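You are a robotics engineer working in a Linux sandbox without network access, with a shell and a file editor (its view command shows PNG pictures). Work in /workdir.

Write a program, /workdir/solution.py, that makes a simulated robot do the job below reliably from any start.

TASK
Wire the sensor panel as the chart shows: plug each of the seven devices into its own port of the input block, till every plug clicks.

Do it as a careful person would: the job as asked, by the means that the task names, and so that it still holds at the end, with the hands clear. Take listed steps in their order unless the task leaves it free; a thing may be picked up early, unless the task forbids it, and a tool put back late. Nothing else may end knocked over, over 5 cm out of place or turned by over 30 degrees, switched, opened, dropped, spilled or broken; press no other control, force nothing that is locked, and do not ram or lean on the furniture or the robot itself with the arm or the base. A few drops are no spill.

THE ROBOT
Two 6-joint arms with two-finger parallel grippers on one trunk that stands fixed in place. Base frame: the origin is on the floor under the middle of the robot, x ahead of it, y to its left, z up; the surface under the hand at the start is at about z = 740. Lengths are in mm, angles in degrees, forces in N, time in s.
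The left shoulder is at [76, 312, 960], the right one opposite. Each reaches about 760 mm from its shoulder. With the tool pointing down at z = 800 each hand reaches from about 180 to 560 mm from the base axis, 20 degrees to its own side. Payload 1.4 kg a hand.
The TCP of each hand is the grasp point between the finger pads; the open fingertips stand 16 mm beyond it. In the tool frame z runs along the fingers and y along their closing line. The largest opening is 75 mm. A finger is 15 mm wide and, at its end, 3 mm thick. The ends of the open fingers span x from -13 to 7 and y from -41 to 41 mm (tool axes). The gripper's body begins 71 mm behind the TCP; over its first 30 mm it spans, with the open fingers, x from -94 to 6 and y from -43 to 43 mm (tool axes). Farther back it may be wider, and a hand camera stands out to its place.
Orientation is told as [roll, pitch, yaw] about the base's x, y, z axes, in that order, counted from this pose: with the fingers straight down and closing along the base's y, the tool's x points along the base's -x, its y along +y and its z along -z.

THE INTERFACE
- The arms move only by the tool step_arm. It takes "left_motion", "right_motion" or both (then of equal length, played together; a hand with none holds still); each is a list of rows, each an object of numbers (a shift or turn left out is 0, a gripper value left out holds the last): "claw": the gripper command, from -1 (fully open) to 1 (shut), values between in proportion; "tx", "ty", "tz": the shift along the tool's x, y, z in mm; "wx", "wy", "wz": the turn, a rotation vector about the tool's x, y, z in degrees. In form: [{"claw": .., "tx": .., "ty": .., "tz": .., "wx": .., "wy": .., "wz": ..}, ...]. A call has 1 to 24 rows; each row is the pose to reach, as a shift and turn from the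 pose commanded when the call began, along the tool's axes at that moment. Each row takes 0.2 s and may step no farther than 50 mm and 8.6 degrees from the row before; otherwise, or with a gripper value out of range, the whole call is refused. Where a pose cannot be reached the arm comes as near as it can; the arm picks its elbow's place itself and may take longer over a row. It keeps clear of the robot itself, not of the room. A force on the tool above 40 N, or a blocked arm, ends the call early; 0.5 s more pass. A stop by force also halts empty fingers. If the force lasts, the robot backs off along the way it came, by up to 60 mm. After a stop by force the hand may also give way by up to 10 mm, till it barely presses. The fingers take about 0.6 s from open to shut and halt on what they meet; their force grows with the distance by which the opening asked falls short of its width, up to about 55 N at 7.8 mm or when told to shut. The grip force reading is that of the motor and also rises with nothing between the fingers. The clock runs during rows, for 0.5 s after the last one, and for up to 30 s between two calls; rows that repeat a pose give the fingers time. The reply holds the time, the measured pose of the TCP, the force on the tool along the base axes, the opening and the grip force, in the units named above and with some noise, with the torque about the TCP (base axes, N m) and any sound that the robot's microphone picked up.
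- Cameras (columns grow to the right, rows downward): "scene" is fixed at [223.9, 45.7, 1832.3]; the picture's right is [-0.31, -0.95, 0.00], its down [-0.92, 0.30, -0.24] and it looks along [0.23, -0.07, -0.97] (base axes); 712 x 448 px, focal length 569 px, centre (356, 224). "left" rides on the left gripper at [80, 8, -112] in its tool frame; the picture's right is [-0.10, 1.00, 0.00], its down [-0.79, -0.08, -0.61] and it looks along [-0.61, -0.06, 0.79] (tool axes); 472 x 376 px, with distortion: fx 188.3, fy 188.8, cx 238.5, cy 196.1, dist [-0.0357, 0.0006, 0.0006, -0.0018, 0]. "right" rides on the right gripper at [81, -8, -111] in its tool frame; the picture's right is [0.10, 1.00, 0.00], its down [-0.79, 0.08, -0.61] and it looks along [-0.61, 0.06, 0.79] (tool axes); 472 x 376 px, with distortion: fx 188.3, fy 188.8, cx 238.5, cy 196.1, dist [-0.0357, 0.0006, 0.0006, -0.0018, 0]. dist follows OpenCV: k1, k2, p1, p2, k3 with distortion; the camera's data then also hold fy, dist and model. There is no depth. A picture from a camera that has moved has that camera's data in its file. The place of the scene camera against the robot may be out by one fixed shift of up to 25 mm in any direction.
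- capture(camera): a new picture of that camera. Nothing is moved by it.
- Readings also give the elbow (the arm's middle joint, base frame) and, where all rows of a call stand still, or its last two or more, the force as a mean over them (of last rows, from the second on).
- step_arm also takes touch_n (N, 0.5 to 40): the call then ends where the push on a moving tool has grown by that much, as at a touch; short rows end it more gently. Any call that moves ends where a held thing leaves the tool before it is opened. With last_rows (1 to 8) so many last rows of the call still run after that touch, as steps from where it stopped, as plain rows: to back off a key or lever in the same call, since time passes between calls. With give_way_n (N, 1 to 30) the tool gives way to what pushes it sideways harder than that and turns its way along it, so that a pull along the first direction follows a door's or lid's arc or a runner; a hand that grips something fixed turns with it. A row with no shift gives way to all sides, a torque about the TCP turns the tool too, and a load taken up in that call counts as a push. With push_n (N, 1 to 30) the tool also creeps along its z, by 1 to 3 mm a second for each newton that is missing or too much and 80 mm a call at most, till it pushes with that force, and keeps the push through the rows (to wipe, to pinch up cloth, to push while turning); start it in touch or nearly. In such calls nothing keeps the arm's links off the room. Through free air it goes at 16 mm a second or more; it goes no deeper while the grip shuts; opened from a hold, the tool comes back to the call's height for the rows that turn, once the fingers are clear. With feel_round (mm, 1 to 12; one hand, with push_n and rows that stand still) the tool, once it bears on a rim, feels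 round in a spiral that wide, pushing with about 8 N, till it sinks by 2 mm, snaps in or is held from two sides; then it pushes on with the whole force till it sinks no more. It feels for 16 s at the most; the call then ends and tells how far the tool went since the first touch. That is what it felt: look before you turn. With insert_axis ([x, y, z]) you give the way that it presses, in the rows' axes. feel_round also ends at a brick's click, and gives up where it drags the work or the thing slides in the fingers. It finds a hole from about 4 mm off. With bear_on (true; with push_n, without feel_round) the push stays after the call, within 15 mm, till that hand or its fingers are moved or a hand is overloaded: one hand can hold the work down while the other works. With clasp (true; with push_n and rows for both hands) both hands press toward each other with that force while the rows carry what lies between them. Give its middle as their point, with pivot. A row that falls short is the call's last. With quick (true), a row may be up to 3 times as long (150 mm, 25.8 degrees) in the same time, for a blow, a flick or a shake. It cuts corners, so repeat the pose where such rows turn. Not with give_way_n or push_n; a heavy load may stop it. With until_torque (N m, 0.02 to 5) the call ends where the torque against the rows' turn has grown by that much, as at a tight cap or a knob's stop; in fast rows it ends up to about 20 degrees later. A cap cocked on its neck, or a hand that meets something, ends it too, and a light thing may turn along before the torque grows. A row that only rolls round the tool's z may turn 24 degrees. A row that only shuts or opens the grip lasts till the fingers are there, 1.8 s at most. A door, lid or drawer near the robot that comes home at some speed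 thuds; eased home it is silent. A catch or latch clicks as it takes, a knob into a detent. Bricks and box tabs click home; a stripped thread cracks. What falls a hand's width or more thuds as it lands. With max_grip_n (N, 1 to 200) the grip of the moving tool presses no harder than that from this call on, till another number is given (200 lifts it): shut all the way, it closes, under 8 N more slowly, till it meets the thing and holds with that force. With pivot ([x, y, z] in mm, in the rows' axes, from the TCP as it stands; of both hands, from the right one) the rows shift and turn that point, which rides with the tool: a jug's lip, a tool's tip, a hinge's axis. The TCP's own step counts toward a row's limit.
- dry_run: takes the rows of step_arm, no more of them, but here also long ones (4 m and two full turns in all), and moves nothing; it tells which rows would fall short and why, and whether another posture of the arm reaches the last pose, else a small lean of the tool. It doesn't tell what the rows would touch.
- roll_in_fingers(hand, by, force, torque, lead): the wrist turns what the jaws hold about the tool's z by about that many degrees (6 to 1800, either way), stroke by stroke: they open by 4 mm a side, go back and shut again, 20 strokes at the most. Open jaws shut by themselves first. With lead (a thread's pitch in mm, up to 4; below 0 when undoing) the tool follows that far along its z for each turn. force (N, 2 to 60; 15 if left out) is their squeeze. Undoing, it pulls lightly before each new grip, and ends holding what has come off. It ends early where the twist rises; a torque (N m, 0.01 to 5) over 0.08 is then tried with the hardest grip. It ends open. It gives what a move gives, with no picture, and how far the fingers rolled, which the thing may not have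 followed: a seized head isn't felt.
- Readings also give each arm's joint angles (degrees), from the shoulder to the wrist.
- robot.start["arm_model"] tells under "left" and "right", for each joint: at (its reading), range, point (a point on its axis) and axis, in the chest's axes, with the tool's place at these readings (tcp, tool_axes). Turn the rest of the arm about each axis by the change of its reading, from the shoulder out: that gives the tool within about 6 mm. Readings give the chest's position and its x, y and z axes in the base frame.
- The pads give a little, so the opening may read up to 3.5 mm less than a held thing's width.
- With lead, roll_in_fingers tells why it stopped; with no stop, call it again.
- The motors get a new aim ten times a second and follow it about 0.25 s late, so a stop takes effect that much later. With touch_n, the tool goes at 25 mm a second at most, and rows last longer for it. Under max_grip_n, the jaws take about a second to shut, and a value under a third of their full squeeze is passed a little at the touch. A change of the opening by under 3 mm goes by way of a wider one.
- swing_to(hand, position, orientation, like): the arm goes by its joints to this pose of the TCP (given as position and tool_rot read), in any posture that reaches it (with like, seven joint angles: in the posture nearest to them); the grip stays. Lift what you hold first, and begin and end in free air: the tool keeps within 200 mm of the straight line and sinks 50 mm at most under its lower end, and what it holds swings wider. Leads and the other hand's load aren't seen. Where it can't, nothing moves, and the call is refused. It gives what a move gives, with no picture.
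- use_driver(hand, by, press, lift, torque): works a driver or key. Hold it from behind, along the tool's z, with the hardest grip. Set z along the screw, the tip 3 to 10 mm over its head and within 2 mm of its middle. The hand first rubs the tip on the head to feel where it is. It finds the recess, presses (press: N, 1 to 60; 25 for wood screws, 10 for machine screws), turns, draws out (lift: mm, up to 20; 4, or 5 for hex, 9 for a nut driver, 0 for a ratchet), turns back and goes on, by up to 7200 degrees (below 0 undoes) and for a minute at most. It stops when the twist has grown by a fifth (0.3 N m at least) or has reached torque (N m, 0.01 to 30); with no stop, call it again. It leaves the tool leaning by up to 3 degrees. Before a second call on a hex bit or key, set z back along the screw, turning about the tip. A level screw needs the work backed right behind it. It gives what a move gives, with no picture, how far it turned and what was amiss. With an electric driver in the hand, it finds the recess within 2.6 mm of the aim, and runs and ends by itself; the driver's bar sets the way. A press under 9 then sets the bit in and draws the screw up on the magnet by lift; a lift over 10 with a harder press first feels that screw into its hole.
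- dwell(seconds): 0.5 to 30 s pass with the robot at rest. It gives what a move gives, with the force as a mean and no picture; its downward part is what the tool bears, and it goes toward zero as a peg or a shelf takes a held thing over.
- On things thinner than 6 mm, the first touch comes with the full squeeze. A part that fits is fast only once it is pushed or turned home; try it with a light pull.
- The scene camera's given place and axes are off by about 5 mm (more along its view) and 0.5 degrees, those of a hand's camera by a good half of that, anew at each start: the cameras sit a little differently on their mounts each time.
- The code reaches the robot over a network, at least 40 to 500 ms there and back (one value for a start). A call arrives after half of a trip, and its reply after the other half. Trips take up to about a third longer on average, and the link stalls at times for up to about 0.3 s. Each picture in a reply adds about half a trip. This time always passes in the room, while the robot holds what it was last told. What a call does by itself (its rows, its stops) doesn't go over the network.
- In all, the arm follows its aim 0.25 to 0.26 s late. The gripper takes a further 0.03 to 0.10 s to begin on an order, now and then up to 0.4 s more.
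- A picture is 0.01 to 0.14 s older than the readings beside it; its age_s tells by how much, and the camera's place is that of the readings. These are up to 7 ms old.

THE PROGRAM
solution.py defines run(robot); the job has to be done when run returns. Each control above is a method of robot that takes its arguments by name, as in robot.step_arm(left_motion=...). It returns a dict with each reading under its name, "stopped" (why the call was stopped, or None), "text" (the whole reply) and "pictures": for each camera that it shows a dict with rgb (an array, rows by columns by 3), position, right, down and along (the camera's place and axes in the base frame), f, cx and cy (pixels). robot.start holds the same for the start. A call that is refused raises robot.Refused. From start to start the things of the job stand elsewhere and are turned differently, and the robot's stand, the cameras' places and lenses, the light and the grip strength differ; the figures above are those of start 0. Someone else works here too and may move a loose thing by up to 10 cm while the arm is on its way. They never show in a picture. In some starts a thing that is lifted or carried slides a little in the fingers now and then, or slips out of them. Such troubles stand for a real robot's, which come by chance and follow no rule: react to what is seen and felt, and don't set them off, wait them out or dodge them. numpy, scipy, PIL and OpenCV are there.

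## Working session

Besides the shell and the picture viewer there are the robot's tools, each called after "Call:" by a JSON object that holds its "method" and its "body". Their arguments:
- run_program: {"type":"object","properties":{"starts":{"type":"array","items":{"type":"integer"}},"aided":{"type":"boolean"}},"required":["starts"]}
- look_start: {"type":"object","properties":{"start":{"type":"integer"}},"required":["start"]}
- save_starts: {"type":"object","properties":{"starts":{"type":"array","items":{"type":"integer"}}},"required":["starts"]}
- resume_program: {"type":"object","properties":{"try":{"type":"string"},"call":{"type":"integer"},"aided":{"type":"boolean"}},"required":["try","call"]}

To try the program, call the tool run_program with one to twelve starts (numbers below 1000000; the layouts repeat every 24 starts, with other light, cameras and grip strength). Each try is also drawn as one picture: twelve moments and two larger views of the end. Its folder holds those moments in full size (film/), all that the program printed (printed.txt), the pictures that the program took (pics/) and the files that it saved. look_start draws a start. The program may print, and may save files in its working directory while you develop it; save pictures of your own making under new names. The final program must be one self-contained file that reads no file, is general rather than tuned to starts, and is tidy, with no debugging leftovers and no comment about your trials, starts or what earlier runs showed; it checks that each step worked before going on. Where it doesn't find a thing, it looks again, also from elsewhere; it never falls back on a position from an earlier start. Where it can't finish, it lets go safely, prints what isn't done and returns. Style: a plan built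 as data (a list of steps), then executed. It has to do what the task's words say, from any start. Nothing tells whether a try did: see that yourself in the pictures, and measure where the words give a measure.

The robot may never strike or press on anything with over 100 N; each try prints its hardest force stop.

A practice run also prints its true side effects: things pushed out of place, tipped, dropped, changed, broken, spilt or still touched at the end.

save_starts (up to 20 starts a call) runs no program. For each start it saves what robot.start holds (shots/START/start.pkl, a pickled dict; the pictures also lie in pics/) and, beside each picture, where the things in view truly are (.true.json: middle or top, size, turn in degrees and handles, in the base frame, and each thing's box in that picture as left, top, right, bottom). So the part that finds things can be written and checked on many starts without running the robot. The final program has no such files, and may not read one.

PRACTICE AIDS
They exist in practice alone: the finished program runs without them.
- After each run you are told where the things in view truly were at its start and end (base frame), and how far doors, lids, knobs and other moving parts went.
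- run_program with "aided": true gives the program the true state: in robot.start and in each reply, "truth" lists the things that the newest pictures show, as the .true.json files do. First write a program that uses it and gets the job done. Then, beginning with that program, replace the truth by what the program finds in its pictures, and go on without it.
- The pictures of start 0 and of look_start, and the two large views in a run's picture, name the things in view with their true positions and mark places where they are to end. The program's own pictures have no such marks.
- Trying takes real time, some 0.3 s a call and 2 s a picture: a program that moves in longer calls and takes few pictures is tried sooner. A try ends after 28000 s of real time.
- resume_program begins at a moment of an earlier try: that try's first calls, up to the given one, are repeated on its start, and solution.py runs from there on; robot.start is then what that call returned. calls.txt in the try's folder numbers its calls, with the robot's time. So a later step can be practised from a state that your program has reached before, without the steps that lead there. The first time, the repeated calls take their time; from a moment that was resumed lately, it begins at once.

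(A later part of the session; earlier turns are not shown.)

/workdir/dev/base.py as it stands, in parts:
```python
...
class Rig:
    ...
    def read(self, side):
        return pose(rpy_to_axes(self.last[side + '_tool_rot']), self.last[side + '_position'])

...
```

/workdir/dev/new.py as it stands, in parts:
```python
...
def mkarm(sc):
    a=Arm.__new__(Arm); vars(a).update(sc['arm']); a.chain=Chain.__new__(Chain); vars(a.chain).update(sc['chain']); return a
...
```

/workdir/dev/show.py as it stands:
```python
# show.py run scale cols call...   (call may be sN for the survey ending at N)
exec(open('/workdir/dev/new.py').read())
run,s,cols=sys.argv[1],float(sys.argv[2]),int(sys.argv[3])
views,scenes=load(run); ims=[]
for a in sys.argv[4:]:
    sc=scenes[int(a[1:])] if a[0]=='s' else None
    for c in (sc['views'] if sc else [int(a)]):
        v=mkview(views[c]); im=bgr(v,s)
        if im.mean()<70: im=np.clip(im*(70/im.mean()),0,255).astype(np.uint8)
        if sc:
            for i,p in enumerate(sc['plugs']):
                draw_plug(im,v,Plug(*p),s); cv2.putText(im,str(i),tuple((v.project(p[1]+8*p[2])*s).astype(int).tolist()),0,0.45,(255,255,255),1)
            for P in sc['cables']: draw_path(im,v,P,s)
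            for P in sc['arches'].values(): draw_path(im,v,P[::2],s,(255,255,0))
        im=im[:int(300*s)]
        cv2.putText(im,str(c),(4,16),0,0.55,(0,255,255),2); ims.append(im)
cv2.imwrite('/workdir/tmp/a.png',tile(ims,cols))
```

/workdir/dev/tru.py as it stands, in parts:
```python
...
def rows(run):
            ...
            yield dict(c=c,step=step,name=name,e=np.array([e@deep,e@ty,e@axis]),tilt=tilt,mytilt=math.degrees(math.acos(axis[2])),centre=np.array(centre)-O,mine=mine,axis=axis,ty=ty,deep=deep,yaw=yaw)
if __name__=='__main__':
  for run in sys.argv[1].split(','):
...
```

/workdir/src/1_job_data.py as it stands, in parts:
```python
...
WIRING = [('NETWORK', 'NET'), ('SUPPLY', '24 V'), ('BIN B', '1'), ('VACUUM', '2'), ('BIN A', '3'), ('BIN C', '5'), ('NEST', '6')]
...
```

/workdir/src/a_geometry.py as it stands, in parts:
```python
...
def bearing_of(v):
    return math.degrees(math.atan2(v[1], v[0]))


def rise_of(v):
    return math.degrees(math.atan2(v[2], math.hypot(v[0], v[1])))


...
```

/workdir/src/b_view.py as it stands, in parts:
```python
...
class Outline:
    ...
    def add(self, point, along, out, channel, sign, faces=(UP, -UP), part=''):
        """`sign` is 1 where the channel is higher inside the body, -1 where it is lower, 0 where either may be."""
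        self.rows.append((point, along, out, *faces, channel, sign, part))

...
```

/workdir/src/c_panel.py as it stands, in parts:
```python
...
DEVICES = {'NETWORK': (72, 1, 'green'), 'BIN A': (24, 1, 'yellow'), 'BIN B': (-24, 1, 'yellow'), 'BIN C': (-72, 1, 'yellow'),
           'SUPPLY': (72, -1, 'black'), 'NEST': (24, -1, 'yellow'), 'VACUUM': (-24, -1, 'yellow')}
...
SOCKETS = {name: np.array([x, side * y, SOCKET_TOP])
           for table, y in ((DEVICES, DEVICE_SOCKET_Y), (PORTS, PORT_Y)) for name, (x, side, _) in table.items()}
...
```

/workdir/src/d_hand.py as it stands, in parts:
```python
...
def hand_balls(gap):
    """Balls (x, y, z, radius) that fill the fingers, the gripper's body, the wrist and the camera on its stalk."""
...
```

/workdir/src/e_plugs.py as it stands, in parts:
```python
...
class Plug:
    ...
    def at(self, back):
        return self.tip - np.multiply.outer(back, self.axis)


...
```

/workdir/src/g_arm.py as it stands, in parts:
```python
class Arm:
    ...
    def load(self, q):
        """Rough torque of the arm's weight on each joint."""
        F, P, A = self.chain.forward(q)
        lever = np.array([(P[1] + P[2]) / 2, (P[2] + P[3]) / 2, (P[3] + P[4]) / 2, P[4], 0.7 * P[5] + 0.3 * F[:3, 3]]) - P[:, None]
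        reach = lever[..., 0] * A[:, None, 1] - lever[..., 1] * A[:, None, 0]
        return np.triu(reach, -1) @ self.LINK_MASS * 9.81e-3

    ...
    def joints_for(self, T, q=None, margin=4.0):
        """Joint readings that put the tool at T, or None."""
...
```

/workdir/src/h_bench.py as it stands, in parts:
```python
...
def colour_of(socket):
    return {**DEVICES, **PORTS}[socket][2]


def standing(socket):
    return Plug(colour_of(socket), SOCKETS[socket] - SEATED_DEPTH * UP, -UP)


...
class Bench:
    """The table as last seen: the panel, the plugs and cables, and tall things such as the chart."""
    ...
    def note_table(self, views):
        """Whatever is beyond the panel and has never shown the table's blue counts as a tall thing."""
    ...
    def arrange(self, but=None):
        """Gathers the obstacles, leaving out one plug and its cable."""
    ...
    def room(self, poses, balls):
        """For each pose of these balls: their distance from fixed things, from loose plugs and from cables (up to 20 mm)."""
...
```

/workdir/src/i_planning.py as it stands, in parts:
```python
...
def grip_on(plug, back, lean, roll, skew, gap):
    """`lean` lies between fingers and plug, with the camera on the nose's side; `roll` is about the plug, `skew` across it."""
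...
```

```bash
cd /workdir && python3 dev/sum.py 021_start5 | cut -c1-200; python3 dev/sum.py 021_start8 | cut -c1-200
```

```text
== 021_start5
NETWORK #33 g[85 15 0 32 33] !! the plug is not where it was
NETWORK #47 g[70 15 20 32 33] z-1b35d-0s0 h14/3 R#58 z3b39d-1s0 z2b37d-0s0 h14/1 y-30#85(-3,0,-5)C^1 OK
NET #106 g[85 0 0 32 33] z5b36d-2s-1 h14/0 R#119 z1b38d1s-1 z0b38d2s-1 z1b36d1s0 h14/0 y-25#137(0,0,-4)C^2 OK
SUPPLY #157 g[59 0 0 32] z0b35d2s3 h14/0 y20#177(-1,0,-6)C^1 OK
24 V #198 g[100 -15 -20 32 33] z1b34d2s-1 h15/-4 R#210 z4b35d-2s3 h14/-2 h13/-18 NC
24 V R#226 z1b34d1s3 h0/-3 !! the plug is not in the fingers
24 V #248 g[70 0 0 32 33] z0b36d2s2 h16/-9 R#262 <STOP#265>z2b30d-0s4 h14/-2 h14/4 y25#277(-4,-1,-12)ppppph14/-6 (-6,-2,-14)ppppp(-13,-1,-12)(0,0,-14)pppppNC
24 V R#346 z2b30d0s8 h14/-1 y25#363(-2,0,-11)ppppp(-6,-2,-9)pppp<STOP#396>p(-13,-1,-12)ppppp(2,-1,-12)p<STOP#431>pNC
24 V R#439 z2b29d0s9 h14/-1 y25#455(-2,1,-11)ppppp(-9,0,-12)ppppp(-14,-1,-13)(0,0,-13)pppppNC
24 V !! the plug does not click
24 V #533 g[120 15 0 32 33] z3b34d-6s-1 h0/0 !! the plug is not in the fingers
24 V #557 g[85 -15 20 32 33] z-1b32d-1s4 h14/8 R#569 z1b29d1s9 z3b36d-0s4 h14/-8 h14/-8 y25#589(-4,0,-13)ppppp(-9,-2,-11)ppppp(-12,-1,-11)ppppp(2,-1,-11)pppppNC
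24 V R#668 z3b29d-1s8 h13/-4 <STOP#679>!! the lead has slipped out of the fingers
24 V !! no plug can be taken
BIN B #718 g[59 0 0 32] z1b33d1s2 h14/0 y-20#737(1,0,-4)pC^1 OK
1 #760 g[63 -8 10 32] z1b31d-1s-1 h15/1 y-15#777(2,0,-6)C^1 OK
VACUUM #797 g[59 0 0 32] z1b31d1s4 h14/1 y20#820(-2,0,-5)C^0 OK
2 #841 g[63 0 0 32] z1b31d1s0 h14/1 y20#857(0,0,-4)C^0 OK
BIN A #877 g[59 0 0 32] z1b32d2s1 h14/0 y-100#899(-5,3,0)(-8,1,1)(-12,0,0)(-1,1,-3)C^1 OK
3 #949 g[85 0 0 32 33] z-0b32d3s-4 h14/-1 R#961 z1b34d1s0 h14/1 y-20#976(6,0,-1)(0,0,-3)C^1 OK
BIN C #1005 g[59 0 0 32] z2b33d0s3 h14/0 y-20#1028(4,0,0)(2,1,-3)pC^0 OK
5 #1061 g[85 0 0 32 33] z0b35d2s-3 h14/2 R#1072 z1b35d1s-1 h14/2 y-20#1087(4,0,-3)C^0 OK
NEST #1107 g[85 -15 -20 32 33] z1b36d-2s0 h14/2 R#1121 z3b42d-1s0 z3b42d-1s0 z3b42d-1s0 h15/0 NC
NEST R#1150 z3b42d-1s0 z3b42d-1s0 z3b42d-1s0 h14/0 NC
NEST R#1179 z3b40d-1s0 z3b40d-1s0 z3b40d-1s0 h14/1 NC
NEST !! the plug does not click
NEST #1220 g[63 0 0 32] z2b34d0s7 h14/-2 y65#1243(2,-5,0)(-1,-4,1)(-6,-2,1)(3,-2,0)NC
NEST R#1279 z2b34d-0s0 h14/0 y70#1299(2,0,-2)C^0 OK
6 #1320 g[59 0 0 32] z2b34d0s2 h14/1 y20#1335(1,0,-5)C^0 OK
== 021_start8
NETWORK #33 g[59 8 10 32] z1b34d-1s1 h14/1 y-30#55(-2,0,-6)C^1 OK
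NET #76 g[85 0 0 32 33] z-2b33d5s1 h14/0 R#89 z-0b24d2s2 z0b24d2s2 z0b24d2s2 h17/0 <STOP#101>!! the lead has slipped out of the fingers
NET #114 g[100 0 0 20 33] z0b36d2s2 h14/0 R#126 z1b21d1s0 z2b20d-0s2 z4b20d-2s2 h17/0 NC
NET R#147 z0b17d2s-2 z1b17d1s-2 z0b30d2s-1 h15/6 h15/-15 y-25#167(-4,0,-12)pppp<STOP#179>ph15/5 (-6,0,-12)pppp<STOP#198>ph16/-16 (-14,1,-11)h16/-15 (2,0,-12)pppppNC
NET R#236 z1b33d1s-1 h17/-8 h17/7 y-25#251(-3,1,-12)ppppph17/7 (-7,0,-10)ppppph17/7 (-11,0,-10)ppppph17/9 (2,2,-10)pppppNC
NET !! the plug does not click
NET #343 g[85 0 0 20 33] z3b34d1s0 h14/-1 R#357 z1b29d1s0 h17/0 y-25#376(-4,2,-5)pC^1 OK
SUPPLY #398 g[100 -15 0 32 33] z0b37d-2s-1 h14/0 R#410 z4b49d-2s-3 z3b50d-1s-3 z3b51d-1s-3 h10/3 <STOP#429>!! the lead has slipped out of the fingers
SUPPLY #441 g[63 0 0 32] z3b32d-1s-2 h14/2 y20#464(11,3,3)h14/10 NC
SUPPLY R#474 z5b35d-3s0 h14/2 y20#496(1,0,-4)pC^0 OK
24 V #519 g[100 0 0 32 33] z-1b30d3s2 h14/1 R#531 z3b18d-0s0 z3b17d-1s-1 z3b17d-1s-1 h16/0 NC
24 V R#555 z4b25d-2s2 z3b26d-1s1 z3b25d-1s0 h0/4 !! the plug is not in the fingers
24 V #585 g[85 0 0 32 33] z0b32d2s1 h14/0 R#596 z4b20d-1s2 z4b19d-2s2 z3b19d-1s2 h17/1 NC
24 V R#619 z4b25d-1s4 z4b27d-2s2 z4b29d-2s2 h15/-16 h15/-10 NC
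24 V R#641 z4b31d-2s4 h15/-1 h15/-5 y25#657(-2,0,-11)pppppNC
24 V !! the plug does not click
24 V #690 g[100 -15 20 32 33] z1b31d1s2 h14/-1 R#701 z3b32d-1s12 h18/-7 h18/-15 NC
24 V R#717 z4b10d-2s0 z4b10d-2s-1 z6b10d-4s-1 h18/-1 NC
24 V R#739 z3b24d-1s2 z3b24d-2s0 z3b25d-1s0 h0/5 !! the plug is not in the fingers
24 V #769 g[100 0 0 32 33] z-0b32d3s2 h15/1 R#780 z3b31d-1s1 h14/1 y25#794(-2,2,-4)pC^2 OK
BIN B #816 g[63 0 0 32] <STOP#825>z0b31d2s-3 h14/1 y-20#843(-2,1,-5)pC^0 OK
1 #866 g[63 0 -10 32] z4b32d-2s0 h14/3 y-20#884(0,0,-4)C^0 OK
VACUUM #904 g[59 0 0 32] z3b34d-1s0 h15/1 y20#929(-1,1,-5)C^0 OK
2 #950 g[63 0 0 32] z3b30d-1s0 h0/3 !! the plug is not in the fingers
2 #973 g[120 0 0 32 33] z2b33d1s2 h14/2 R#985 z4b54d-2s5 z4b54d-2s5 z3b50d-1s3 h14/1 NC
2 R#1008 z4b28d-1s0 z3b28d-1s0 z3b28d-1s0 h15/0 y20#1031(3,4,-1)(-4,3,-1)(-12,-1,-5)ppppp(2,1,-4)C^1 OK
BIN A #1090 g[59 0 0 32] z1b32d1s0 h14/0 y-75#1110(-1,1,-4)C^1 OK
3 #1131 g[70 0 0 32 33] z-1b28d3s2 h16/2 R#1142 z1b27d2s-2 z1b27d1s-2 z0b27d2s-2 h17/0 y-20#1160(0,-1,-4)C^0 OK
BIN C #1179 g[59 0 10 24] z1b34d1s2 h14/2 y-20#1201(0,0,-5)pC^0 OK
5 #1224 g[63 0 0 32] z1b33d1s1 h14/0 y-20#1240(5,-4,0)(-1,1,-2)pC^0 OK
NEST #1272 g[85 0 0 32 33] z2b32d0s2 h14/0 R#1286 z3b35d-1s2 h14/2 y70#1307(2,-5,2)(-8,-3,-4)ppppph15/4 (-12,-2,-10)ppppph15/8 (1,-1,-12)pppppNC
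NEST R#1375 z6b40d-4s2 z6b40d-4s-5 z6b42d-4s-1 h14/8 h14/-6 y65#1406(-2,-2,-4)ppppph14/7 (-7,-3,-12)ppppph14/3 (-13,-1,-11)ppppph14/7 (1,-1,-10)pppppNC
NEST R#1483 z7b41d-5s-2 z7b41d-5s-2 z7b40d-5s-4 h14/1 y65#1514(-3,-2,-4)ppppph14/4 (-8,-1,-13)ppppph14/9 (-11,-2,-11)ppppp(2,-2,-12)pppppNC
NEST !! the plug does not click
NEST #1604 g[85 0 0 32 33] z-1b33d2s-5 h14/2 R#1616 z6b38d-5s0 z7b38d-5s0 z7b38d-5s0 h14/0 y70#1646(-3,-2,-6)ppppph14/-12 (-6,-2,-8)ppppph14/-14 (-12,-1,-11)ppppp(1,-1,-14)pppppNC
NEST R#1723 z3b35d-1s-4 h0/-5 !! the plug is not in the fingers
NEST #1745 g[70 15 0 32 33] z4b33d-5s4 h14/0 R#1760 z6b32d-4s-1 h14/0 y65#1783(0,-6,1)(-7,-3,0)(-10,-4,-4)(5,-5,1)NC
NEST R#1820 z6b29d-4s-2 h15/2 y70#1843(-6,-2,1)(-7,0,-4)ppppph15/-10 (-14,0,-13)h15/-10 (0,-4,-10)NC
NEST R#1889 z8b29d-6s-1 h14/1 y70#1911(-3,-3,-3)ppppph14/-9 (-7,-2,-9)ppppp(-11,-1,-11)ppppp(1,-2,-10)pppppNC
NEST !! the plug does not click
NEST #2001 g[54 0 0 32] z1b28d1s0 h14/-1 y70#2024(-3,-2,-4)ppppp(-7,-2,-10)ppppp(-12,-2,-10)ppppph14/8 (2,1,-12)pppppNC
NEST R#2100 z5b36d-3s-2 h14/0 y70#2121(-2,-4,-4)(-7,-3,-3)ppppph14/8 (-10,0,-10)ppppp(2,-2,-10)pppppNC
NEST R#2186 z6b40d-4s-2 z5b29d-3s-8 z6b40d-4s-2 h14/1 y65#2215(-2,-3,-5)ppppph14/9 (-6,-2,-10)ppppph14/12 (-12,-2,-11)ppppp(2,-2,-10)pppppNC
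NEST !! the plug does not click
NEST #2305 g[85 0 20 32 33] z2b28d0s0 h14/-1 R#2318 z6b22d-4s-1 z6b17d-4s-3 z7b16d-5s-3 h14/-1 NC
NEST R#2349 z7b20d-5s-2 z7b21d-6s-2 z8b20d-6s-2 h14/0 NC
NEST R#2381 z7b18d-6s-2 z8b18d-6s-2 z8b18d-6s-2 h14/0 NC
NEST !! the plug does not click
NEST #2423 g[59 0 0 32] z7b41d-5s-6 !! a finger stands on something
```

```bash
cd /workdir && python3 dev/sum.py 021_start4 | cut -c1-170
```

```text
== 021_start4
NETWORK #30 g[59 0 -10 32] z1b33d1s0 h14/0 y-35#51(-2,1,-6)C^1 OK
NET #72 g[85 0 0 32 33] z0b31d2s0 h14/1 R#83 z2b33d0s1 h14/2 y-25#100(-1,0,-2)C^1 OK
SUPPLY #120 g[85 0 0 32 33] z1b34d2s1 h15/-2 R#132 <STOP#135>z0b38d3s0 z0b37d2s0 z0b37d2s0 h14/2 y20#155(4,-3,0)(-7,0,-1)(-9,0,-4)ppppph14/4 NC
SUPPLY R#190 z1b39d2s-1 z1b39d2s-1 z1b39d2s-1 h14/1 NC
SUPPLY R#217 z0b39d2s-1 z1b40d1s-1 z0b39d2s-1 h14/3 y20#240(11,-1,5)NC
SUPPLY !! the plug does not click
SUPPLY #261 g[63 0 0 32] z1b32d1s2 h14/2 y20#282(5,0,0)(-5,0,0)(-9,-3,-3)ppppph14/7 (0,1,-13)pppppNC
SUPPLY R#339 z1b34d1s0 h14/5 y20#358(-2,0,-3)ppppph14/6 NC
SUPPLY R#378 z1b32d1s-2 h14/7 y20#398(-3,2,-3)ppppph14/6 NC
SUPPLY !! the plug does not click
SUPPLY #430 g[85 0 0 32 33] z1b32d2s5 h14/4 R#442 z2b34d-0s2 h14/2 y20#463(4,-2,0)(-9,2,-4)ppppph14/5 NC
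SUPPLY R#493 z1b37d1s2 z1b38d1s2 z2b38d0s2 h14/0 y20#522(-2,1,0)pph14/7 NC
SUPPLY R#536 z2b37d-0s0 z3b37d-0s1 h14/6 NC
SUPPLY !! the plug does not click
SUPPLY #571 g[85 0 0 32 33] z2b35d0s0 h14/0 R#583 z1b28d1s2 z2b28d-0s3 z2b27d0s2 h14/8 y20#612(3,2,0)(-5,1,-6)ppppph14/4 (-12,-1,-8)ppppp(1,-1,-10)pppp<STOP#670>pNC
SUPPLY R#678 z3b38d-1s2 z2b39d-0s2 z2b38d-0s2 h14/4 y20#706(-1,0,0)pph14/7 NC
SUPPLY R#720 z3b40d-1s2 z2b40d-0s2 z3b40d-1s2 h14/2 y20#747(5,0,0)NC
SUPPLY !! the plug does not click
SUPPLY #767 g[59 0 0 32] z2b33d-0s1 h14/1 y20#790(5,0,-2)(0,-2,0)pp(-13,0,-4)ppppph14/6 (1,1,-10)pppppNC
SUPPLY R#848 z4b37d-2s-1 h14/2 y20#869(3,-2,0)(0,-2,0)pp(-5,0,0)(1,0,-4)C^0 OK
24 V #919 g[85 0 0 32 33] z-0b32d3s-1 h15/1 R#932 z1b19d1s0 z2b18d0s1 z2b18d0s1 h15/-1 NC
24 V R#953 z2b32d0s4 <STOP#961>h0/-3 !! the plug is not in the fingers
24 V #976 g[85 0 -20 32 33] z-0b33d3s1 h14/4 R#989 z1b35d1s0 h14/2 y25#1003(1,-1,-3)pC^-1 OK
BIN B #1025 g[59 0 0 32] z2b34d-0s0 h14/2 y-20#1049(1,-1,-5)C^1 OK
1 #1070 g[63 0 0 32] z2b29d-0s-1 h17/-2 h17/8 y-15#1090(1,-1,-2)ppppp(-2,-1,0)(-6,-3,0)(3,0,-3)pppppNC
1 R#1148 z3b29d-0s1 z3b29d-0s1 z2b29d-0s1 h17/0 y-20#1172(1,0,-2)pC^1 OK
VACUUM #1194 g[59 0 0 32] z1b34d1s1 h14/0 y20#1217(1,0,-5)pC^-1 OK
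2 #1240 g[63 8 -10 32] z2b32d-2s1 h14/-1 y20#1258(3,-1,-2)pC^0 OK
BIN A #1280 g[59 0 0 32] z2b35d0s2 h14/1 y-75#1304(-1,4,-1)(-6,3,-1)(-7,4,-1)(0,0,-6)C^1 OK
3 #1352 g[85 0 0 32 33] z1b29d2s-1 h17/0 R#1365 z2b18d0s-2 z2b17d1s2 z2b17d0s2 h18/0 NC
3 R#1387 z1b17d1s-3 z2b17d1s-2 z2b17d0s-2 h18/0 NC
3 R#1410 z1b16d1s-2 z2b16d0s-2 z2b16d0s-2 h18/0 NC
3 !! the plug does not click
3 #1445 g[85 0 0 32 33] z1b32d2s0 h14/0 R#1456 z2b36d-0s-1 h14/3 y-20#1469(2,0,-3)C^1 OK
BIN C #1488 g[59 0 0 32] z2b35d-0s2 h14/1 !! the way to the socket is blocked
BIN C #1519 g[59 0 0 32] z1b34d1s2 h14/2 !! the way to the socket is blocked
BIN C #1551 g[63 0 0 32] z2b33d-0s0 h14/0 !! the way to the socket is blocked
BIN C #1581 g[63 0 10 32] !! the plug is not where it was
BIN C #1595 g[59 0 10 32] z4b33d-2s2 h14/3 !! the way to the socket is blocked
BIN C #1626 g[55 0 0 24] z3b37d0s0 h4/0 !! the plug is not in the fingers
NEST #1648 g[59 0 0 32] z1b35d1s0 h14/1 y75#1670(-2,2,-1)(-8,0,0)(-11,2,0)(1,2,0)ppNC
NEST R#1708 z2b37d0s0 z2b37d0s0 z2b37d0s0 h14/1 y70#1737(-2,2,-2)pC^0 OK
6 #1760 g[85 0 0 32 33] z0b34d2s-2 h14/0 R#1773 z1b25d1s1 z1b25d1s1 z1b25d1s1 h17/0 NC
6 R#1794 z2b30d1s1 h14/2 y20#1808(4,2,-2)(-9,0,-5)p(-9,0,-5)p(5,2,-4)NC
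6 R#1849 z2b36d1s0 h14/1 y20#1863(0,2,-4)p(0,2,-2)p(-13,-1,-6)(1,2,-6)pNC
6 !! the plug does not click
6 #1922 g[85 0 0 32 33] z-0b33d3s-4 h14/0 R#1933 z2b36d-0s1 h14/3 !! the way to the socket is blocked
6 #1963 g[85 0 0 32 33] z-0b34d3s-1 h14/0 R#1974 z1b36d1s0 h14/2 y20#1989(5,4,-1)(-8,0,-6)p(-9,1,-6)p(6,1,-4)NC
6 R#2028 z2b38d1s-1 z2b38d1s-1 z1b38d1s-1 h14/1 y15#2049(-1,1,-6)p(-1,1,-4)p(-4,3,-1)(0,1,-7)pNC
6 R#2092 z2b40d1s0 z1b40d1s0 z1b40d1s1 h14/2 NC
6 !! the plug does not click
6 #2126 g[59 0 10 32] z1b32d1s-7 h14/0 y20#2144(3,1,-3)p(-3,1,-2)(-6,4,-4)(9,1,-1)NC
6 R#2179 z1b33d1s0 h14/2 y20#2194(2,2,-3)p(1,2,-1)p(-12,1,-6)p(2,2,-6)pNC
6 R#2244 z1b35d1s0 h14/1 y20#2258(1,1,-4)p(1,2,-2)p(-13,0,-6)p(1,2,-6)pNC
6 !! the plug does not click
6 #2317 g[85 0 0 32 33] z-2b33d4s-1 h14/0 R#2329 z1b32d1s1 h14/0 y20#2342(2,2,-3)p(1,2,-1)p(-12,0,-6)p(4,1,-1)NC
6 R#2385 z1b32d1s0 h14/0 y20#2400(3,2,-3)pp(-10,-1,-5)p(-10,2,-5)p(4,2,-5)ppNC
6 R#2451 z1b30d1s0 h14/0 <STOP#2464>!! the way to the socket is blocked
6 #2482 g[85 0 0 32 33] z-1b34d3s-1 h14/0 R#2493 z2b34d0s2 h14/1 !! the way to the socket is blocked
```

```bash
cd /workdir && cat > dev/tru2.py <<'EOF'
exec(open('/workdir/dev/tru.py').read().split("if __name__")[0])
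run,a,b=sys.argv[1],int(sys.argv[2]),int(sys.argv[3])
line=''
for r in rows(run):
    if a<=r['c']<=b:
        t=r['tilt']-r['mytilt']
        if r['name'] in('lying','carried','before') and line: print(line); line=''
        line+=f" #{r['c']}{r['name'][:2]}[{r['e'][0]:.0f},{r['e'][1]:.0f},{r['e'][2]:.0f}|t{r['tilt']:.0f} m{r['mytilt']:.0f}]".replace('-0','0')
print(line)
EOF
python3 dev/tru2.py 021_start9 455 600; echo; python3 dev/tru2.py 021_start1 33 150; echo;  python3 dev/tru2.py 021_start1 278 335; echo; python3 dev/tru2.py 021_start1 1083 1310
```

```text
 #461ly[0,4,1|t92 m90] #464ho[0,0,1|t91 m90]
 #466ca[0,0,-1|t91 m90]
 #470ly[-2,1,2|t100 m90] #473ho[-1,-1,-1|t99 m90] #476ho[0,0,1|t11 m180]
 #482be[0,1,1|t10 m180] #484lo[0,0,1|t8 m177] #486pr[7,3,-2|t7 m177] #488pr[7,4,-5|t12 m177] #490pr[7,4,-7|t19 m170] #492pr[5,3,-10|t26 m164] #494pr[8,5,-6|t12 m174] #497ho[-1,0,3|t7 m174]
 #502be[0,-1,3|t13 m180] #504lo[-1,-1,2|t13 m180] #506pr[-6,5,-3|t26 m174] #508pr[-7,6,-6|t41 m168] #510pr[-9,5,-6|t50 m161] #512pr[-10,5,-7|t59 m155] #514pr[-7,5,-7|t38 m176] #517ho[-5,-1,7|t38 m177]
 #523be[-5,0,0|t39 m180] #525lo[-6,1,-1|t38 m180] #527pr[-15,5,-5|t53 m169] #529pr[-15,6,-9|t63 m163] #531pr[-16,6,-8|t70 m156] #533pr[-18,6,-8|t76 m149] #535pr[-14,7,-9|t54 m174] #538ho[-7,0,8|t55 m175]
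 #544be[-6,-1,-3|t50 m180] #546lo[-7,-1,-2|t50 m180] #548pr[-3,3,-7|t49 m177] #550pr[-1,4,-9|t53 m176] #552pr[-2,4,-10|t61 m169] #554pr[-4,2,-10|t68 m163] #556pr[0,3,-10|t48 m174]
 #562ca[-9,0,-4|t139 m95]
 #568ly[-2,5,2|t102 m90]
 #570ly[-3,5,2|t103 m90]
 #572ly[-3,5,2|t102 m90] #575ho[-3,0,1|t102 m91] #578ho[-1,0,1|t15 m180]
 #582ca[-3,0,1|t98 m95]
 #586ly[-3,19,29|t82 m90] #589ho[0,3,33|t76 m91]

 #39ly[2,-4,-5|t89 m83] #42ho[3,-1,-1|t89 m84]
 #44ca[1,-1,-1|t83 m90]
 #49ly[-3,1,4|t106 m90] #52ho[-3,0,3|t106 m90] #60ho[-3,0,2|t17 m180]
 #63be[-3,-1,2|t16 m180] #65lo[-3,0,2|t14 m177] #67ho[-4,0,2|t14 m177]
 #72be[-2,0,1|t16 m180] #74lo[-3,0,1|t16 m180] #76pr[-8,0,-3|t25 m176] #78pr[-9,1,-7|t44 m170] #80pr[-11,0,-7|t56 m164] #82pr[-13,1,-9|t70 m158] #84pr[-12,0,-8|t54 m177] #87ho[-10,0,-5|t54 m177]
 #91be[-9,-1,-3|t55 m180] #93lo[-10,-1,-4|t55 m180] #95pr[-21,0,-8|t78 m166] #97pr[-22,0,-11|t84 m159] #99pr[-23,0,-11|t92 m152] #101pr[-24,-1,-9|t98 m145] #103pr[-20,1,-11|t77 m171] #106ho[-11,-1,-9|t77 m172]
 #112be[-11,1,-7|t69 m180] #114lo[-11,-1,-7|t69 m180] #116pr[-7,-1,-10|t75 m180] #118pr[-6,0,-13|t78 m175] #120pr[-7,-1,-13|t85 m168] #122pr[-9,0,-12|t93 m161] #124pr[-6,0,-12|t70 m176]
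 #131ca[-11,0,-6|t161 m93]
 #139ly[-20,-2,17|t131 m90] #142ho[-21,1,3|t128 m90]

 #284ly[-1,-2,2|t88 m93] #287ho[-2,1,2|t87 m94]
 #289ca[-2,1,0|t90 m90]
 #294ly[-2,1,-1|t98 m90] #297ho[-1,1,-1|t98 m90] #300ho[-1,0,0|t10 m180]
 #306be[-2,0,0|t9 m180] #308lo[-2,-1,0|t7 m177] #310ho[-2,-1,1|t8 m180]
 #316be[-1,1,-2|t9 m180] #318lo[-2,-2,0|t7 m180] #320ho[-2,-1,0|t8 m180]
 #323be[-2,-2,0|t10 m180] #325lo[-1,1,0|t9 m180] #327pr[5,38,-7|t1 m169] #329pr[-1,38,-14|t1 m163] #331pr[-10,38,-19|t1 m157] #333pr[-20,0,-10|t80 m150] #335pr[-3,38,-7|t1 m177]

 #1090ly[0,-4,0|t68 m111] #1093ho[1,-1,-1|t68 m112]
 #1095ca[0,-1,0|t89 m91]
 #1099ly[-5,1,3|t106 m90] #1102ho[-4,0,2|t103 m92] #1105ho[-4,-1,2|t16 m177]
 #1111be[-5,0,2|t16 m180] #1113lo[-6,-1,2|t20 m180] #1115ho[-7,-1,3|t20 m180]
 #1121be[-6,0,4|t21 m180] #1123lo[-5,-1,3|t20 m177] #1125pr[-5,-2,-1|t28 m177] #1127pr[-7,-1,-5|t47 m176] #1129pr[-7,-1,-6|t59 m171] #1131pr[-9,-2,-6|t66 m164] #1133pr[-5,1,-8|t50 m176] #1136ho[-12,0,5|t50 m174]
 #1142be[-11,-1,-1|t55 m180] #1144lo[-11,0,-2|t56 m180] #1146pr[-23,1,-4|t71 m164] #1148pr[-23,1,-5|t77 m157] #1150pr[-24,1,-5|t84 m151] #1152pr[-25,0,-4|t91 m144] #1154pr[-21,2,-6|t65 m170] #1157ho[-11,-1,8|t65 m170]
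 #1163be[-11,-1,-1|t55 m180] #1165lo[-10,0,-2|t55 m180] #1167pr[-7,0,-6|t60 m180] #1169pr[-6,1,-9|t71 m176] #1171pr[-7,0,-10|t78 m169] #1173pr[-8,0,-10|t85 m163] #1175pr[-5,2,-9|t64 m176]
 #1181ca[-14,0,-5|t152 m96]
 #1188ly[-19,2,-10|t144 m90]
 #1191ly[-20,2,-9|t144 m90]
 #1194ly[-20,2,-9|t144 m90] #1197ho[-19,0,-10|t143 m92] #1200ho[-20,0,-8|t57 m180]
 #1206be[-19,1,-9|t57 m180] #1208lo[-19,0,-9|t57 m180] #1210pr[-20,2,-10|t61 m176] #1212pr[-20,2,-13|t67 m171] #1214pr[-21,3,-13|t74 m164] #1216pr[-22,2,-14|t82 m157] #1218pr[-20,2,-14|t67 m180] #1221ho[-21,0,-22|t68 m180]
 #1227be[-21,0,-10|t69 m180] #1229lo[-21,0,-11|t69 m180] #1231pr[-26,1,-12|t77 m171] #1233pr[-26,2,-15|t83 m165] #1235pr[-27,1,-13|t91 m158] #1237pr[-28,1,-13|t97 m151] #1239pr[-24,3,-14|t72 m176] #1242ho[-21,0,-5|t72 m177]
 #1248be[-20,-1,-10|t69 m180] #1250lo[-21,0,-11|t69 m180] #1252pr[-30,0,-13|t82 m167] #1254pr[-30,1,-14|t88 m160] #1256pr[-31,0,-14|t95 m153] #1258pr[-31,1,-13|t102 m146] #1260pr[-28,2,-14|t76 m173] #1263ho[-22,0,-5|t76 m173]
 #1269be[-20,-1,-11|t69 m180] #1271lo[-21,0,-11|t69 m180] #1273pr[-18,2,-13|t71 m180] #1275pr[-17,1,-16|t80 m174] #1277pr[-18,2,-16|t87 m167] #1279pr[-19,2,-16|t95 m160] #1281pr[-16,4,-18|t81 m180]
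 #1287ca[-22,0,-14|t166 m96]
 #1295ly[-19,5,5|t141 m90] #1298ho[-19,3,8|t142 m92] #1301ho[-20,3,9|t61 m180]
 #1307be[-19,3,6|t60 m180] #1309lo[-19,2,4|t59 m180]
```

```bash
cd /workdir && cat > dev/cage.py <<'EOF'
exec(open('/workdir/dev/tru.py').read().split("if __name__")[0])
for d in sorted(glob.glob(f'/workdir/runs/{sys.argv[1]}*')):
    run=d.split('/')[-1]; R=list(rows(run)); out=[]
    for i,r in enumerate(R):
        if r['name']=='carried':
            prev=R[i-2]['name'] if i>1 else ''
            fresh=R[i-1]['name']=='hold' and R[i-2]['name']=='lying' and R[i-3]['name'] not in ('carried','lying')
            L=[]
            for s in R[i+1:i+6]:
                if s['name']=='lying': L.append(s)
                else: break
            if L and fresh:
                s=L[0]; up=lambda s:s['tilt']-(180-s['mytilt'])
                sock=r['step']; dev=[d for d,p in WIRING if p==sock]
                where=''
                if dev:
                    v=s['centre']-6.5*s['axis']-SOCKETS[dev[0]]; where=f"r{np.hypot(*v[:2]):.0f} tw{(bearing_of(s['axis'])-bearing_of(v)+180)%360-180:.0f}"
                out.append(f"{sock}#{r['c']} {where} up{up(r):.0f}>{up(s):.0f} e{s['e'][0]:.0f},{s['e'][2]:.0f}")
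    print(run[-2:],' | '.join(out))
EOF
python3 dev/cage.py 021; python3 dev/show.py 021_start1 1.0 4 49 52 294 297 1099 1102 1188 1197
```

```text
t1 NETWORK#44  up-7>16 e-3,4 | 24 V#289 r194 tw4 up0>8 e-2,-1 | 1#489 r198 tw12 up-1>-0 e-0,-0 | BIN C#1023  up1>1 e0,1 | 5#1095 r142 tw55 up-0>16 e-5,3 | 5#1406 r155 tw49 up31>4 e-1,1 | 6#1576 r49 tw-109 up-89>-89 e-44,-207
t4 NET#83 r200 tw-4 up-3>1 e-0,1 | SUPPLY#132  up1>3 e-2,-1 | SUPPLY#442  up-3>16 e-3,1 | SUPPLY#583  up3>16 e-3,7 | 24 V#932 r183 tw-10 up-3>-6 e-3,-1 | 24 V#989 r199 tw-11 up-3>-2 e-3,-1 | 3#1365 r184 tw13 up1>9 e-2,-0 | 3#1456 r201 tw12 up-0>9 e-4,-1 | 6#1773 r45 tw65 up-89>-89 e-44,-149 | 6#1933 r54 tw-164 up-89>-89 e-43,-147 | 6#1974 r44 tw61 up-88>-88 e-43,-156 | 6#2329 r53 tw-141 up-85>-89 e-45,-181 | 6#2493 r54 tw-169 up-89>-89 e-44,-145
t5 NETWORK#58  up-2>-0 e-0,-0 | NET#119 r201 tw-16 up1>0 e-1,-0 | 24 V#210 r165 tw2 up16>0 e0,-36 | 24 V#262 r170 tw1 up-2>-4 e-2,-24 | 24 V#569 r158 tw3 up11>10 e-2,-32 | 3#961 r200 tw10 up-0>1 e-0,-1 | 5#1072 r147 tw53 up1>5 e-2,1 | NEST#1121  up17>17 e-35,169
t7 NET#88 r195 tw-4 up-2>3 e-1,0 | SUPPLY#135  up1>8 e-3,-0 | 1#301 r194 tw11 up-1>0 e-1,-3 | 3#469 r193 tw11 up0>0 e-1,-1 | 6#667 r46 tw73 up-89>-89 e-45,-181
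t8 NET#89 r192 tw-4 up0>11 e-3,4 | NET#126 r184 tw-3 up-3>11 e-4,2 | NET#357 r198 tw-2 up4>-7 e-2,-1 | SUPPLY#410  up1>10 e-2,1 | 24 V#531 r184 tw4 up-1>-7 e-3,-0 | 24 V#596 r187 tw3 up0>-11 e-4,-1 | 24 V#701 r175 tw1 up0>3 e-1,-21 | 24 V#780 r194 tw4 up-3>-13 e-4,-1 | 2#985 r107 tw3 up2>1 e-0,-97 | 3#1142 r179 tw40 up-1>2 e-2,1 | NEST#1286  up-88>-88 e-47,131 | NEST#1616  up-3>-1 e-15,-0 | NEST#1760  up24>18 e-4,-42 | NEST#2318  up3>5 e-1,47
t9 NET#87 r203 tw-4 up-2>0 e0,1 | 24 V#186 r198 tw3 up-1>7 e-1,1 | 3#466 r198 tw11 up1>10 e-2,2 | 6#779 r50 tw-115 up-90>-90 e-44,-205
```

View /workdir/tmp/a.png

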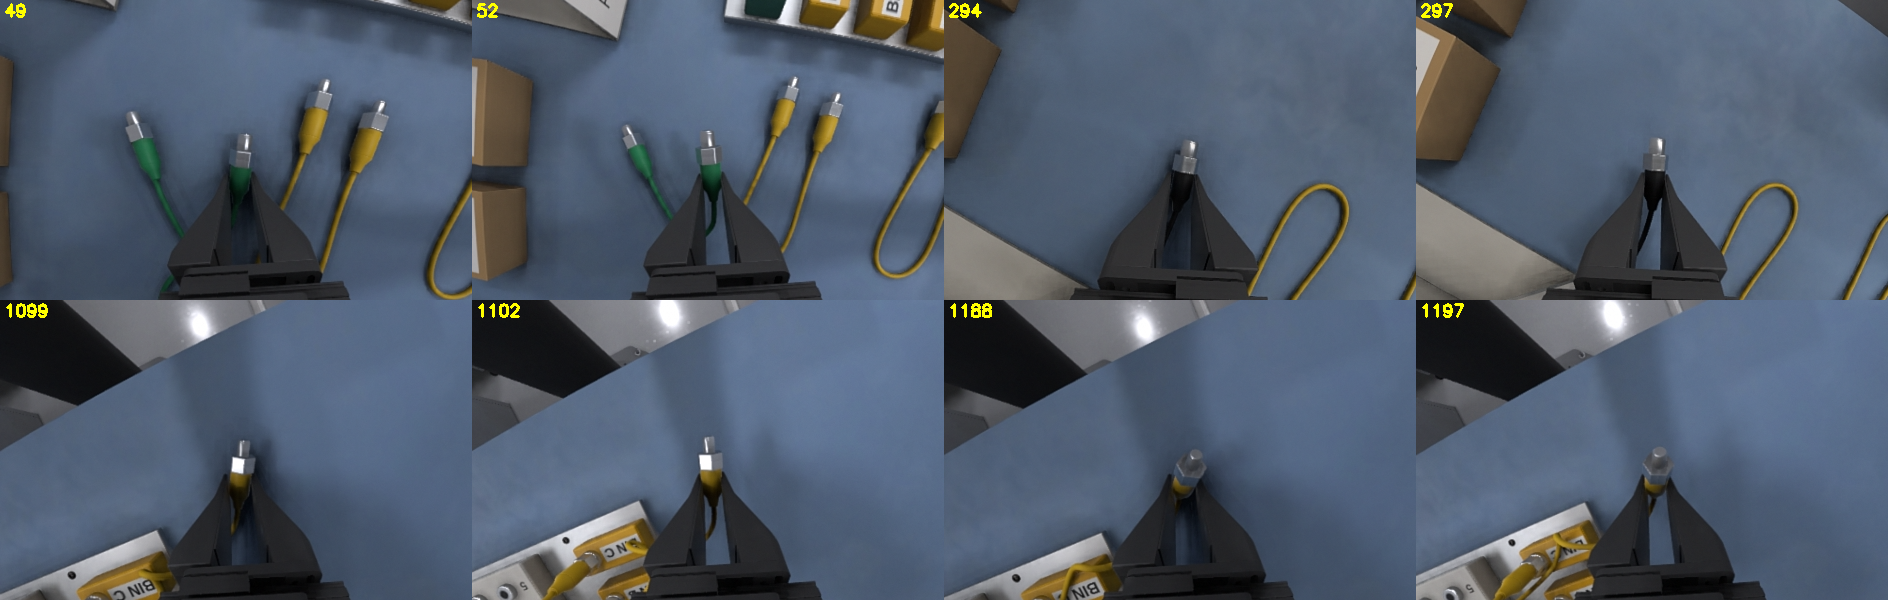

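```bash
cd /workdir && cat > tmp/p3.py <<'EOF'
exec(open('/workdir/dev/prof.py').read().split("if __name__")[0])
for d in sorted(glob.glob('/workdir/runs/021*')+glob.glob('/workdir/runs/019*')):
    run=d.split('/')[-1]; views,scenes=load(run); seen=set(); out=[]
    for c in sorted(scenes):
        sc=scenes[c]
        if not sc['plugged'] or sc['plugged'][-1] not in DEVICES: continue
        sock=sc['plugged'][-1]
        if (SOCKETS[sock][1]>0)!=(sc['side']=='left') or sock in seen: continue
        seen.add(sock)
        arm=mkarm(sc); b=Bench(); b.plugged=list(sc['plugged']); b.arches=dict(sc['arches']); b.seen_bare=sc['bare']; b.note_table([])
        b.loose[arm.sign]=[Plug(*p,cb) for p,cb in zip(sc['plugs'],sc['cables'])]
        P=sorted([p for p in b.loose[arm.sign] if p.colour==colour_of(sock)],key=lambda p:cdist([standing(sock).at(54)],p.cable).min())[:1]
        if not P: continue
        p=P[0]; b.arrange(but=p); v=(p.at(33)-SOCKETS[sock])*[1,arm.sign,0]; hd=bearing_of(p.axis*[1,arm.sign,1])%360
        R=[]
        for lean in (60,63,66):
            g=grip_on(p,33,lean,0,0,24); R.append('%3d%s'%(b.room([g.tool],hand_balls(24))[0,0],' ' if arm.joints_for(g.tool,arm.rest) is not None else 'x'))
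        out.append(f"{sock[:5]:5} r{np.hypot(*v[:2]):.0f} b{bearing_of(v):3.0f} tw{(hd-bearing_of(v)+180)%360-180:3.0f} ri{rise_of(p.axis):3.0f}{''.join(R)}")
    for i in range(0,len(out),4): print(run[2:3]+run[-2:],'|'.join(out[i:i+4]))
EOF
python3 tmp/p3.py
```

```text
9t1 NETWO r185 b128 tw 11 ri -9  4   9   9 |SUPPL r162 b125 tw  8 ri -0-10 -10  -4 |BIN B r157 b 85 tw 31 ri  0 -2  -1   0 |BIN A r199 b124 tw  6 ri-11 11  11  11 
9t1 BIN C r126 b 89 tw 11 ri-12  0   2   5 
9t4 NETWO r165 b130 tw 22 ri-11 11  12  12 |SUPPL r194 b 90 tw 16 ri  0  6   6   6 |BIN B r175 b 75 tw 26 ri  0 -2   3   3 |BIN A r142 b100 tw  7 ri-10  7   9   9 
9t5 NETWO r100 b -5 tw-66 ri-17-11x-12x-12x|SUPPL r132 b148 tw 37 ri-10  0   0   0 |BIN B r160 b 80 tw 32 ri  0 -3x -3x -2 |BIN A r156 b122 tw 15 ri-11  8   9   9 
9t5 BIN C r153 b 64 tw -9 ri  0 -6  -5  -2 
9t6 NETWO r200 b136 tw 12 ri-15 15  15  15 |SUPPL r163 b152 tw -0 ri-10  3   4   6 |BIN B r178 b 72 tw 38 ri  0 -1   0   0 |BIN A r211 b 98 tw  6 ri  0  6   6   6 
9t6 BIN C r165 b 90 tw 27 ri  0  0   2   2 
9t7 NETWO r119 b134 tw 32 ri-10  3   4   5 |SUPPL r30 b-25 tw -5 ri-22  1x  1x  1x|BIN B r157 b102 tw 31 ri  0  0   0   0 |BIN A r140 b 93 tw 17 ri-12  7  10  10 
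9t8 NETWO r155 b125 tw  7 ri -4 -5   0   5 |SUPPL r164 b125 tw 21 ri -5  0x  4   7 |BIN B r169 b 89 tw 28 ri  0  0   4   4 |BIN A r198 b103 tw 15 ri  0  6   6   6 
9t8 BIN C r163 b100 tw 31 ri  0  0   1   0 
1t1 NETWO r203 b150 tw -6 ri -8 14  16  18 |SUPPL r174 b132 tw  5 ri -3 -8  -4   1 |BIN B r156 b 77 tw 35 ri  0 -6  -8  -4 |VACUU r168 b 99 tw 30 ri  0  0   2   3 
1t1 BIN A r204 b108 tw -9 ri  0  6   6   6 |BIN C r88 b108 tw  5 ri-22 -3  -3  -2 |NEST  r128 b 81 tw 42 ri  0-10x-10x -5x
1t4 NETWO r170 b111 tw 26 ri-16 11  11  11 |SUPPL r125 b105 tw  8 ri-11 -1   1   5 |BIN B r189 b 67 tw 24 ri  0  0   5   6 |VACUU r171 b 90 tw 26 ri  0  0   2   3 
1t4 BIN A r156 b 99 tw 33 ri  0 -1x  1x  1x|NEST  r161 b100 tw 15 ri  0 -2   0   0 
1t5 NETWO r198 b138 tw  8 ri-23 14  14  14 |SUPPL r189 b127 tw 60 ri-10  9   9   9 |BIN B r163 b102 tw 31 ri -0  0x  0   0 |VACUU r178 b121 tw  6 ri  0  3   6   6 
1t5 BIN A r155 b108 tw  6 ri  0 -8  -5  -4 |BIN C r141 b118 tw 22 ri  0 -6 -10  -4 |NEST  r207 b112 tw-33 ri  0  6   6   6 
1t7 NETWO r160 b 95 tw 24 ri -9  3x  9   9 |SUPPL r78 b158 tw-63 ri  2 -4x -3x -2x|BIN B r165 b 80 tw 27 ri  0 -2   0   0 |VACUU r176 b102 tw 28 ri  0  0   5   6 
1t7 BIN A r153 b 96 tw  4 ri  0 -6  -7  -4 |BIN C r162 b 99 tw 33 ri  0  0   5   5 |NEST  r157 b114 tw 16 ri-10  6   9   9 
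1t8 NETWO r139 b132 tw  2 ri -5 -4  -3   0 |SUPPL r150 b130 tw-19 ri-11  1   6   9 |BIN B r172 b 91 tw 18 ri  0 -2   2   2 |VACUU r90 b 33 tw 69 ri-48 -2  -2  -2 
1t8 BIN A r166 b 88 tw 36 ri -8  2   8   8 |BIN C r177 b 92 tw 27 ri  0  0   5   6 
1t9 NETWO r149 b128 tw 23 ri -7  0   6   8 |SUPPL r121 b130 tw 27 ri-13  2x  3   2 |BIN B r180 b 93 tw 28 ri  0  2   6   6 |VACUU r184 b112 tw 27 ri  0  4   6   6 
1t9 BIN A r107 b 73 tw-35 ri  0-17x-15x-12x|BIN C r163 b101 tw 30 ri  0  0   0   0 |NEST  r136 b 93 tw 37 ri  0 -6x -7x -4x
```

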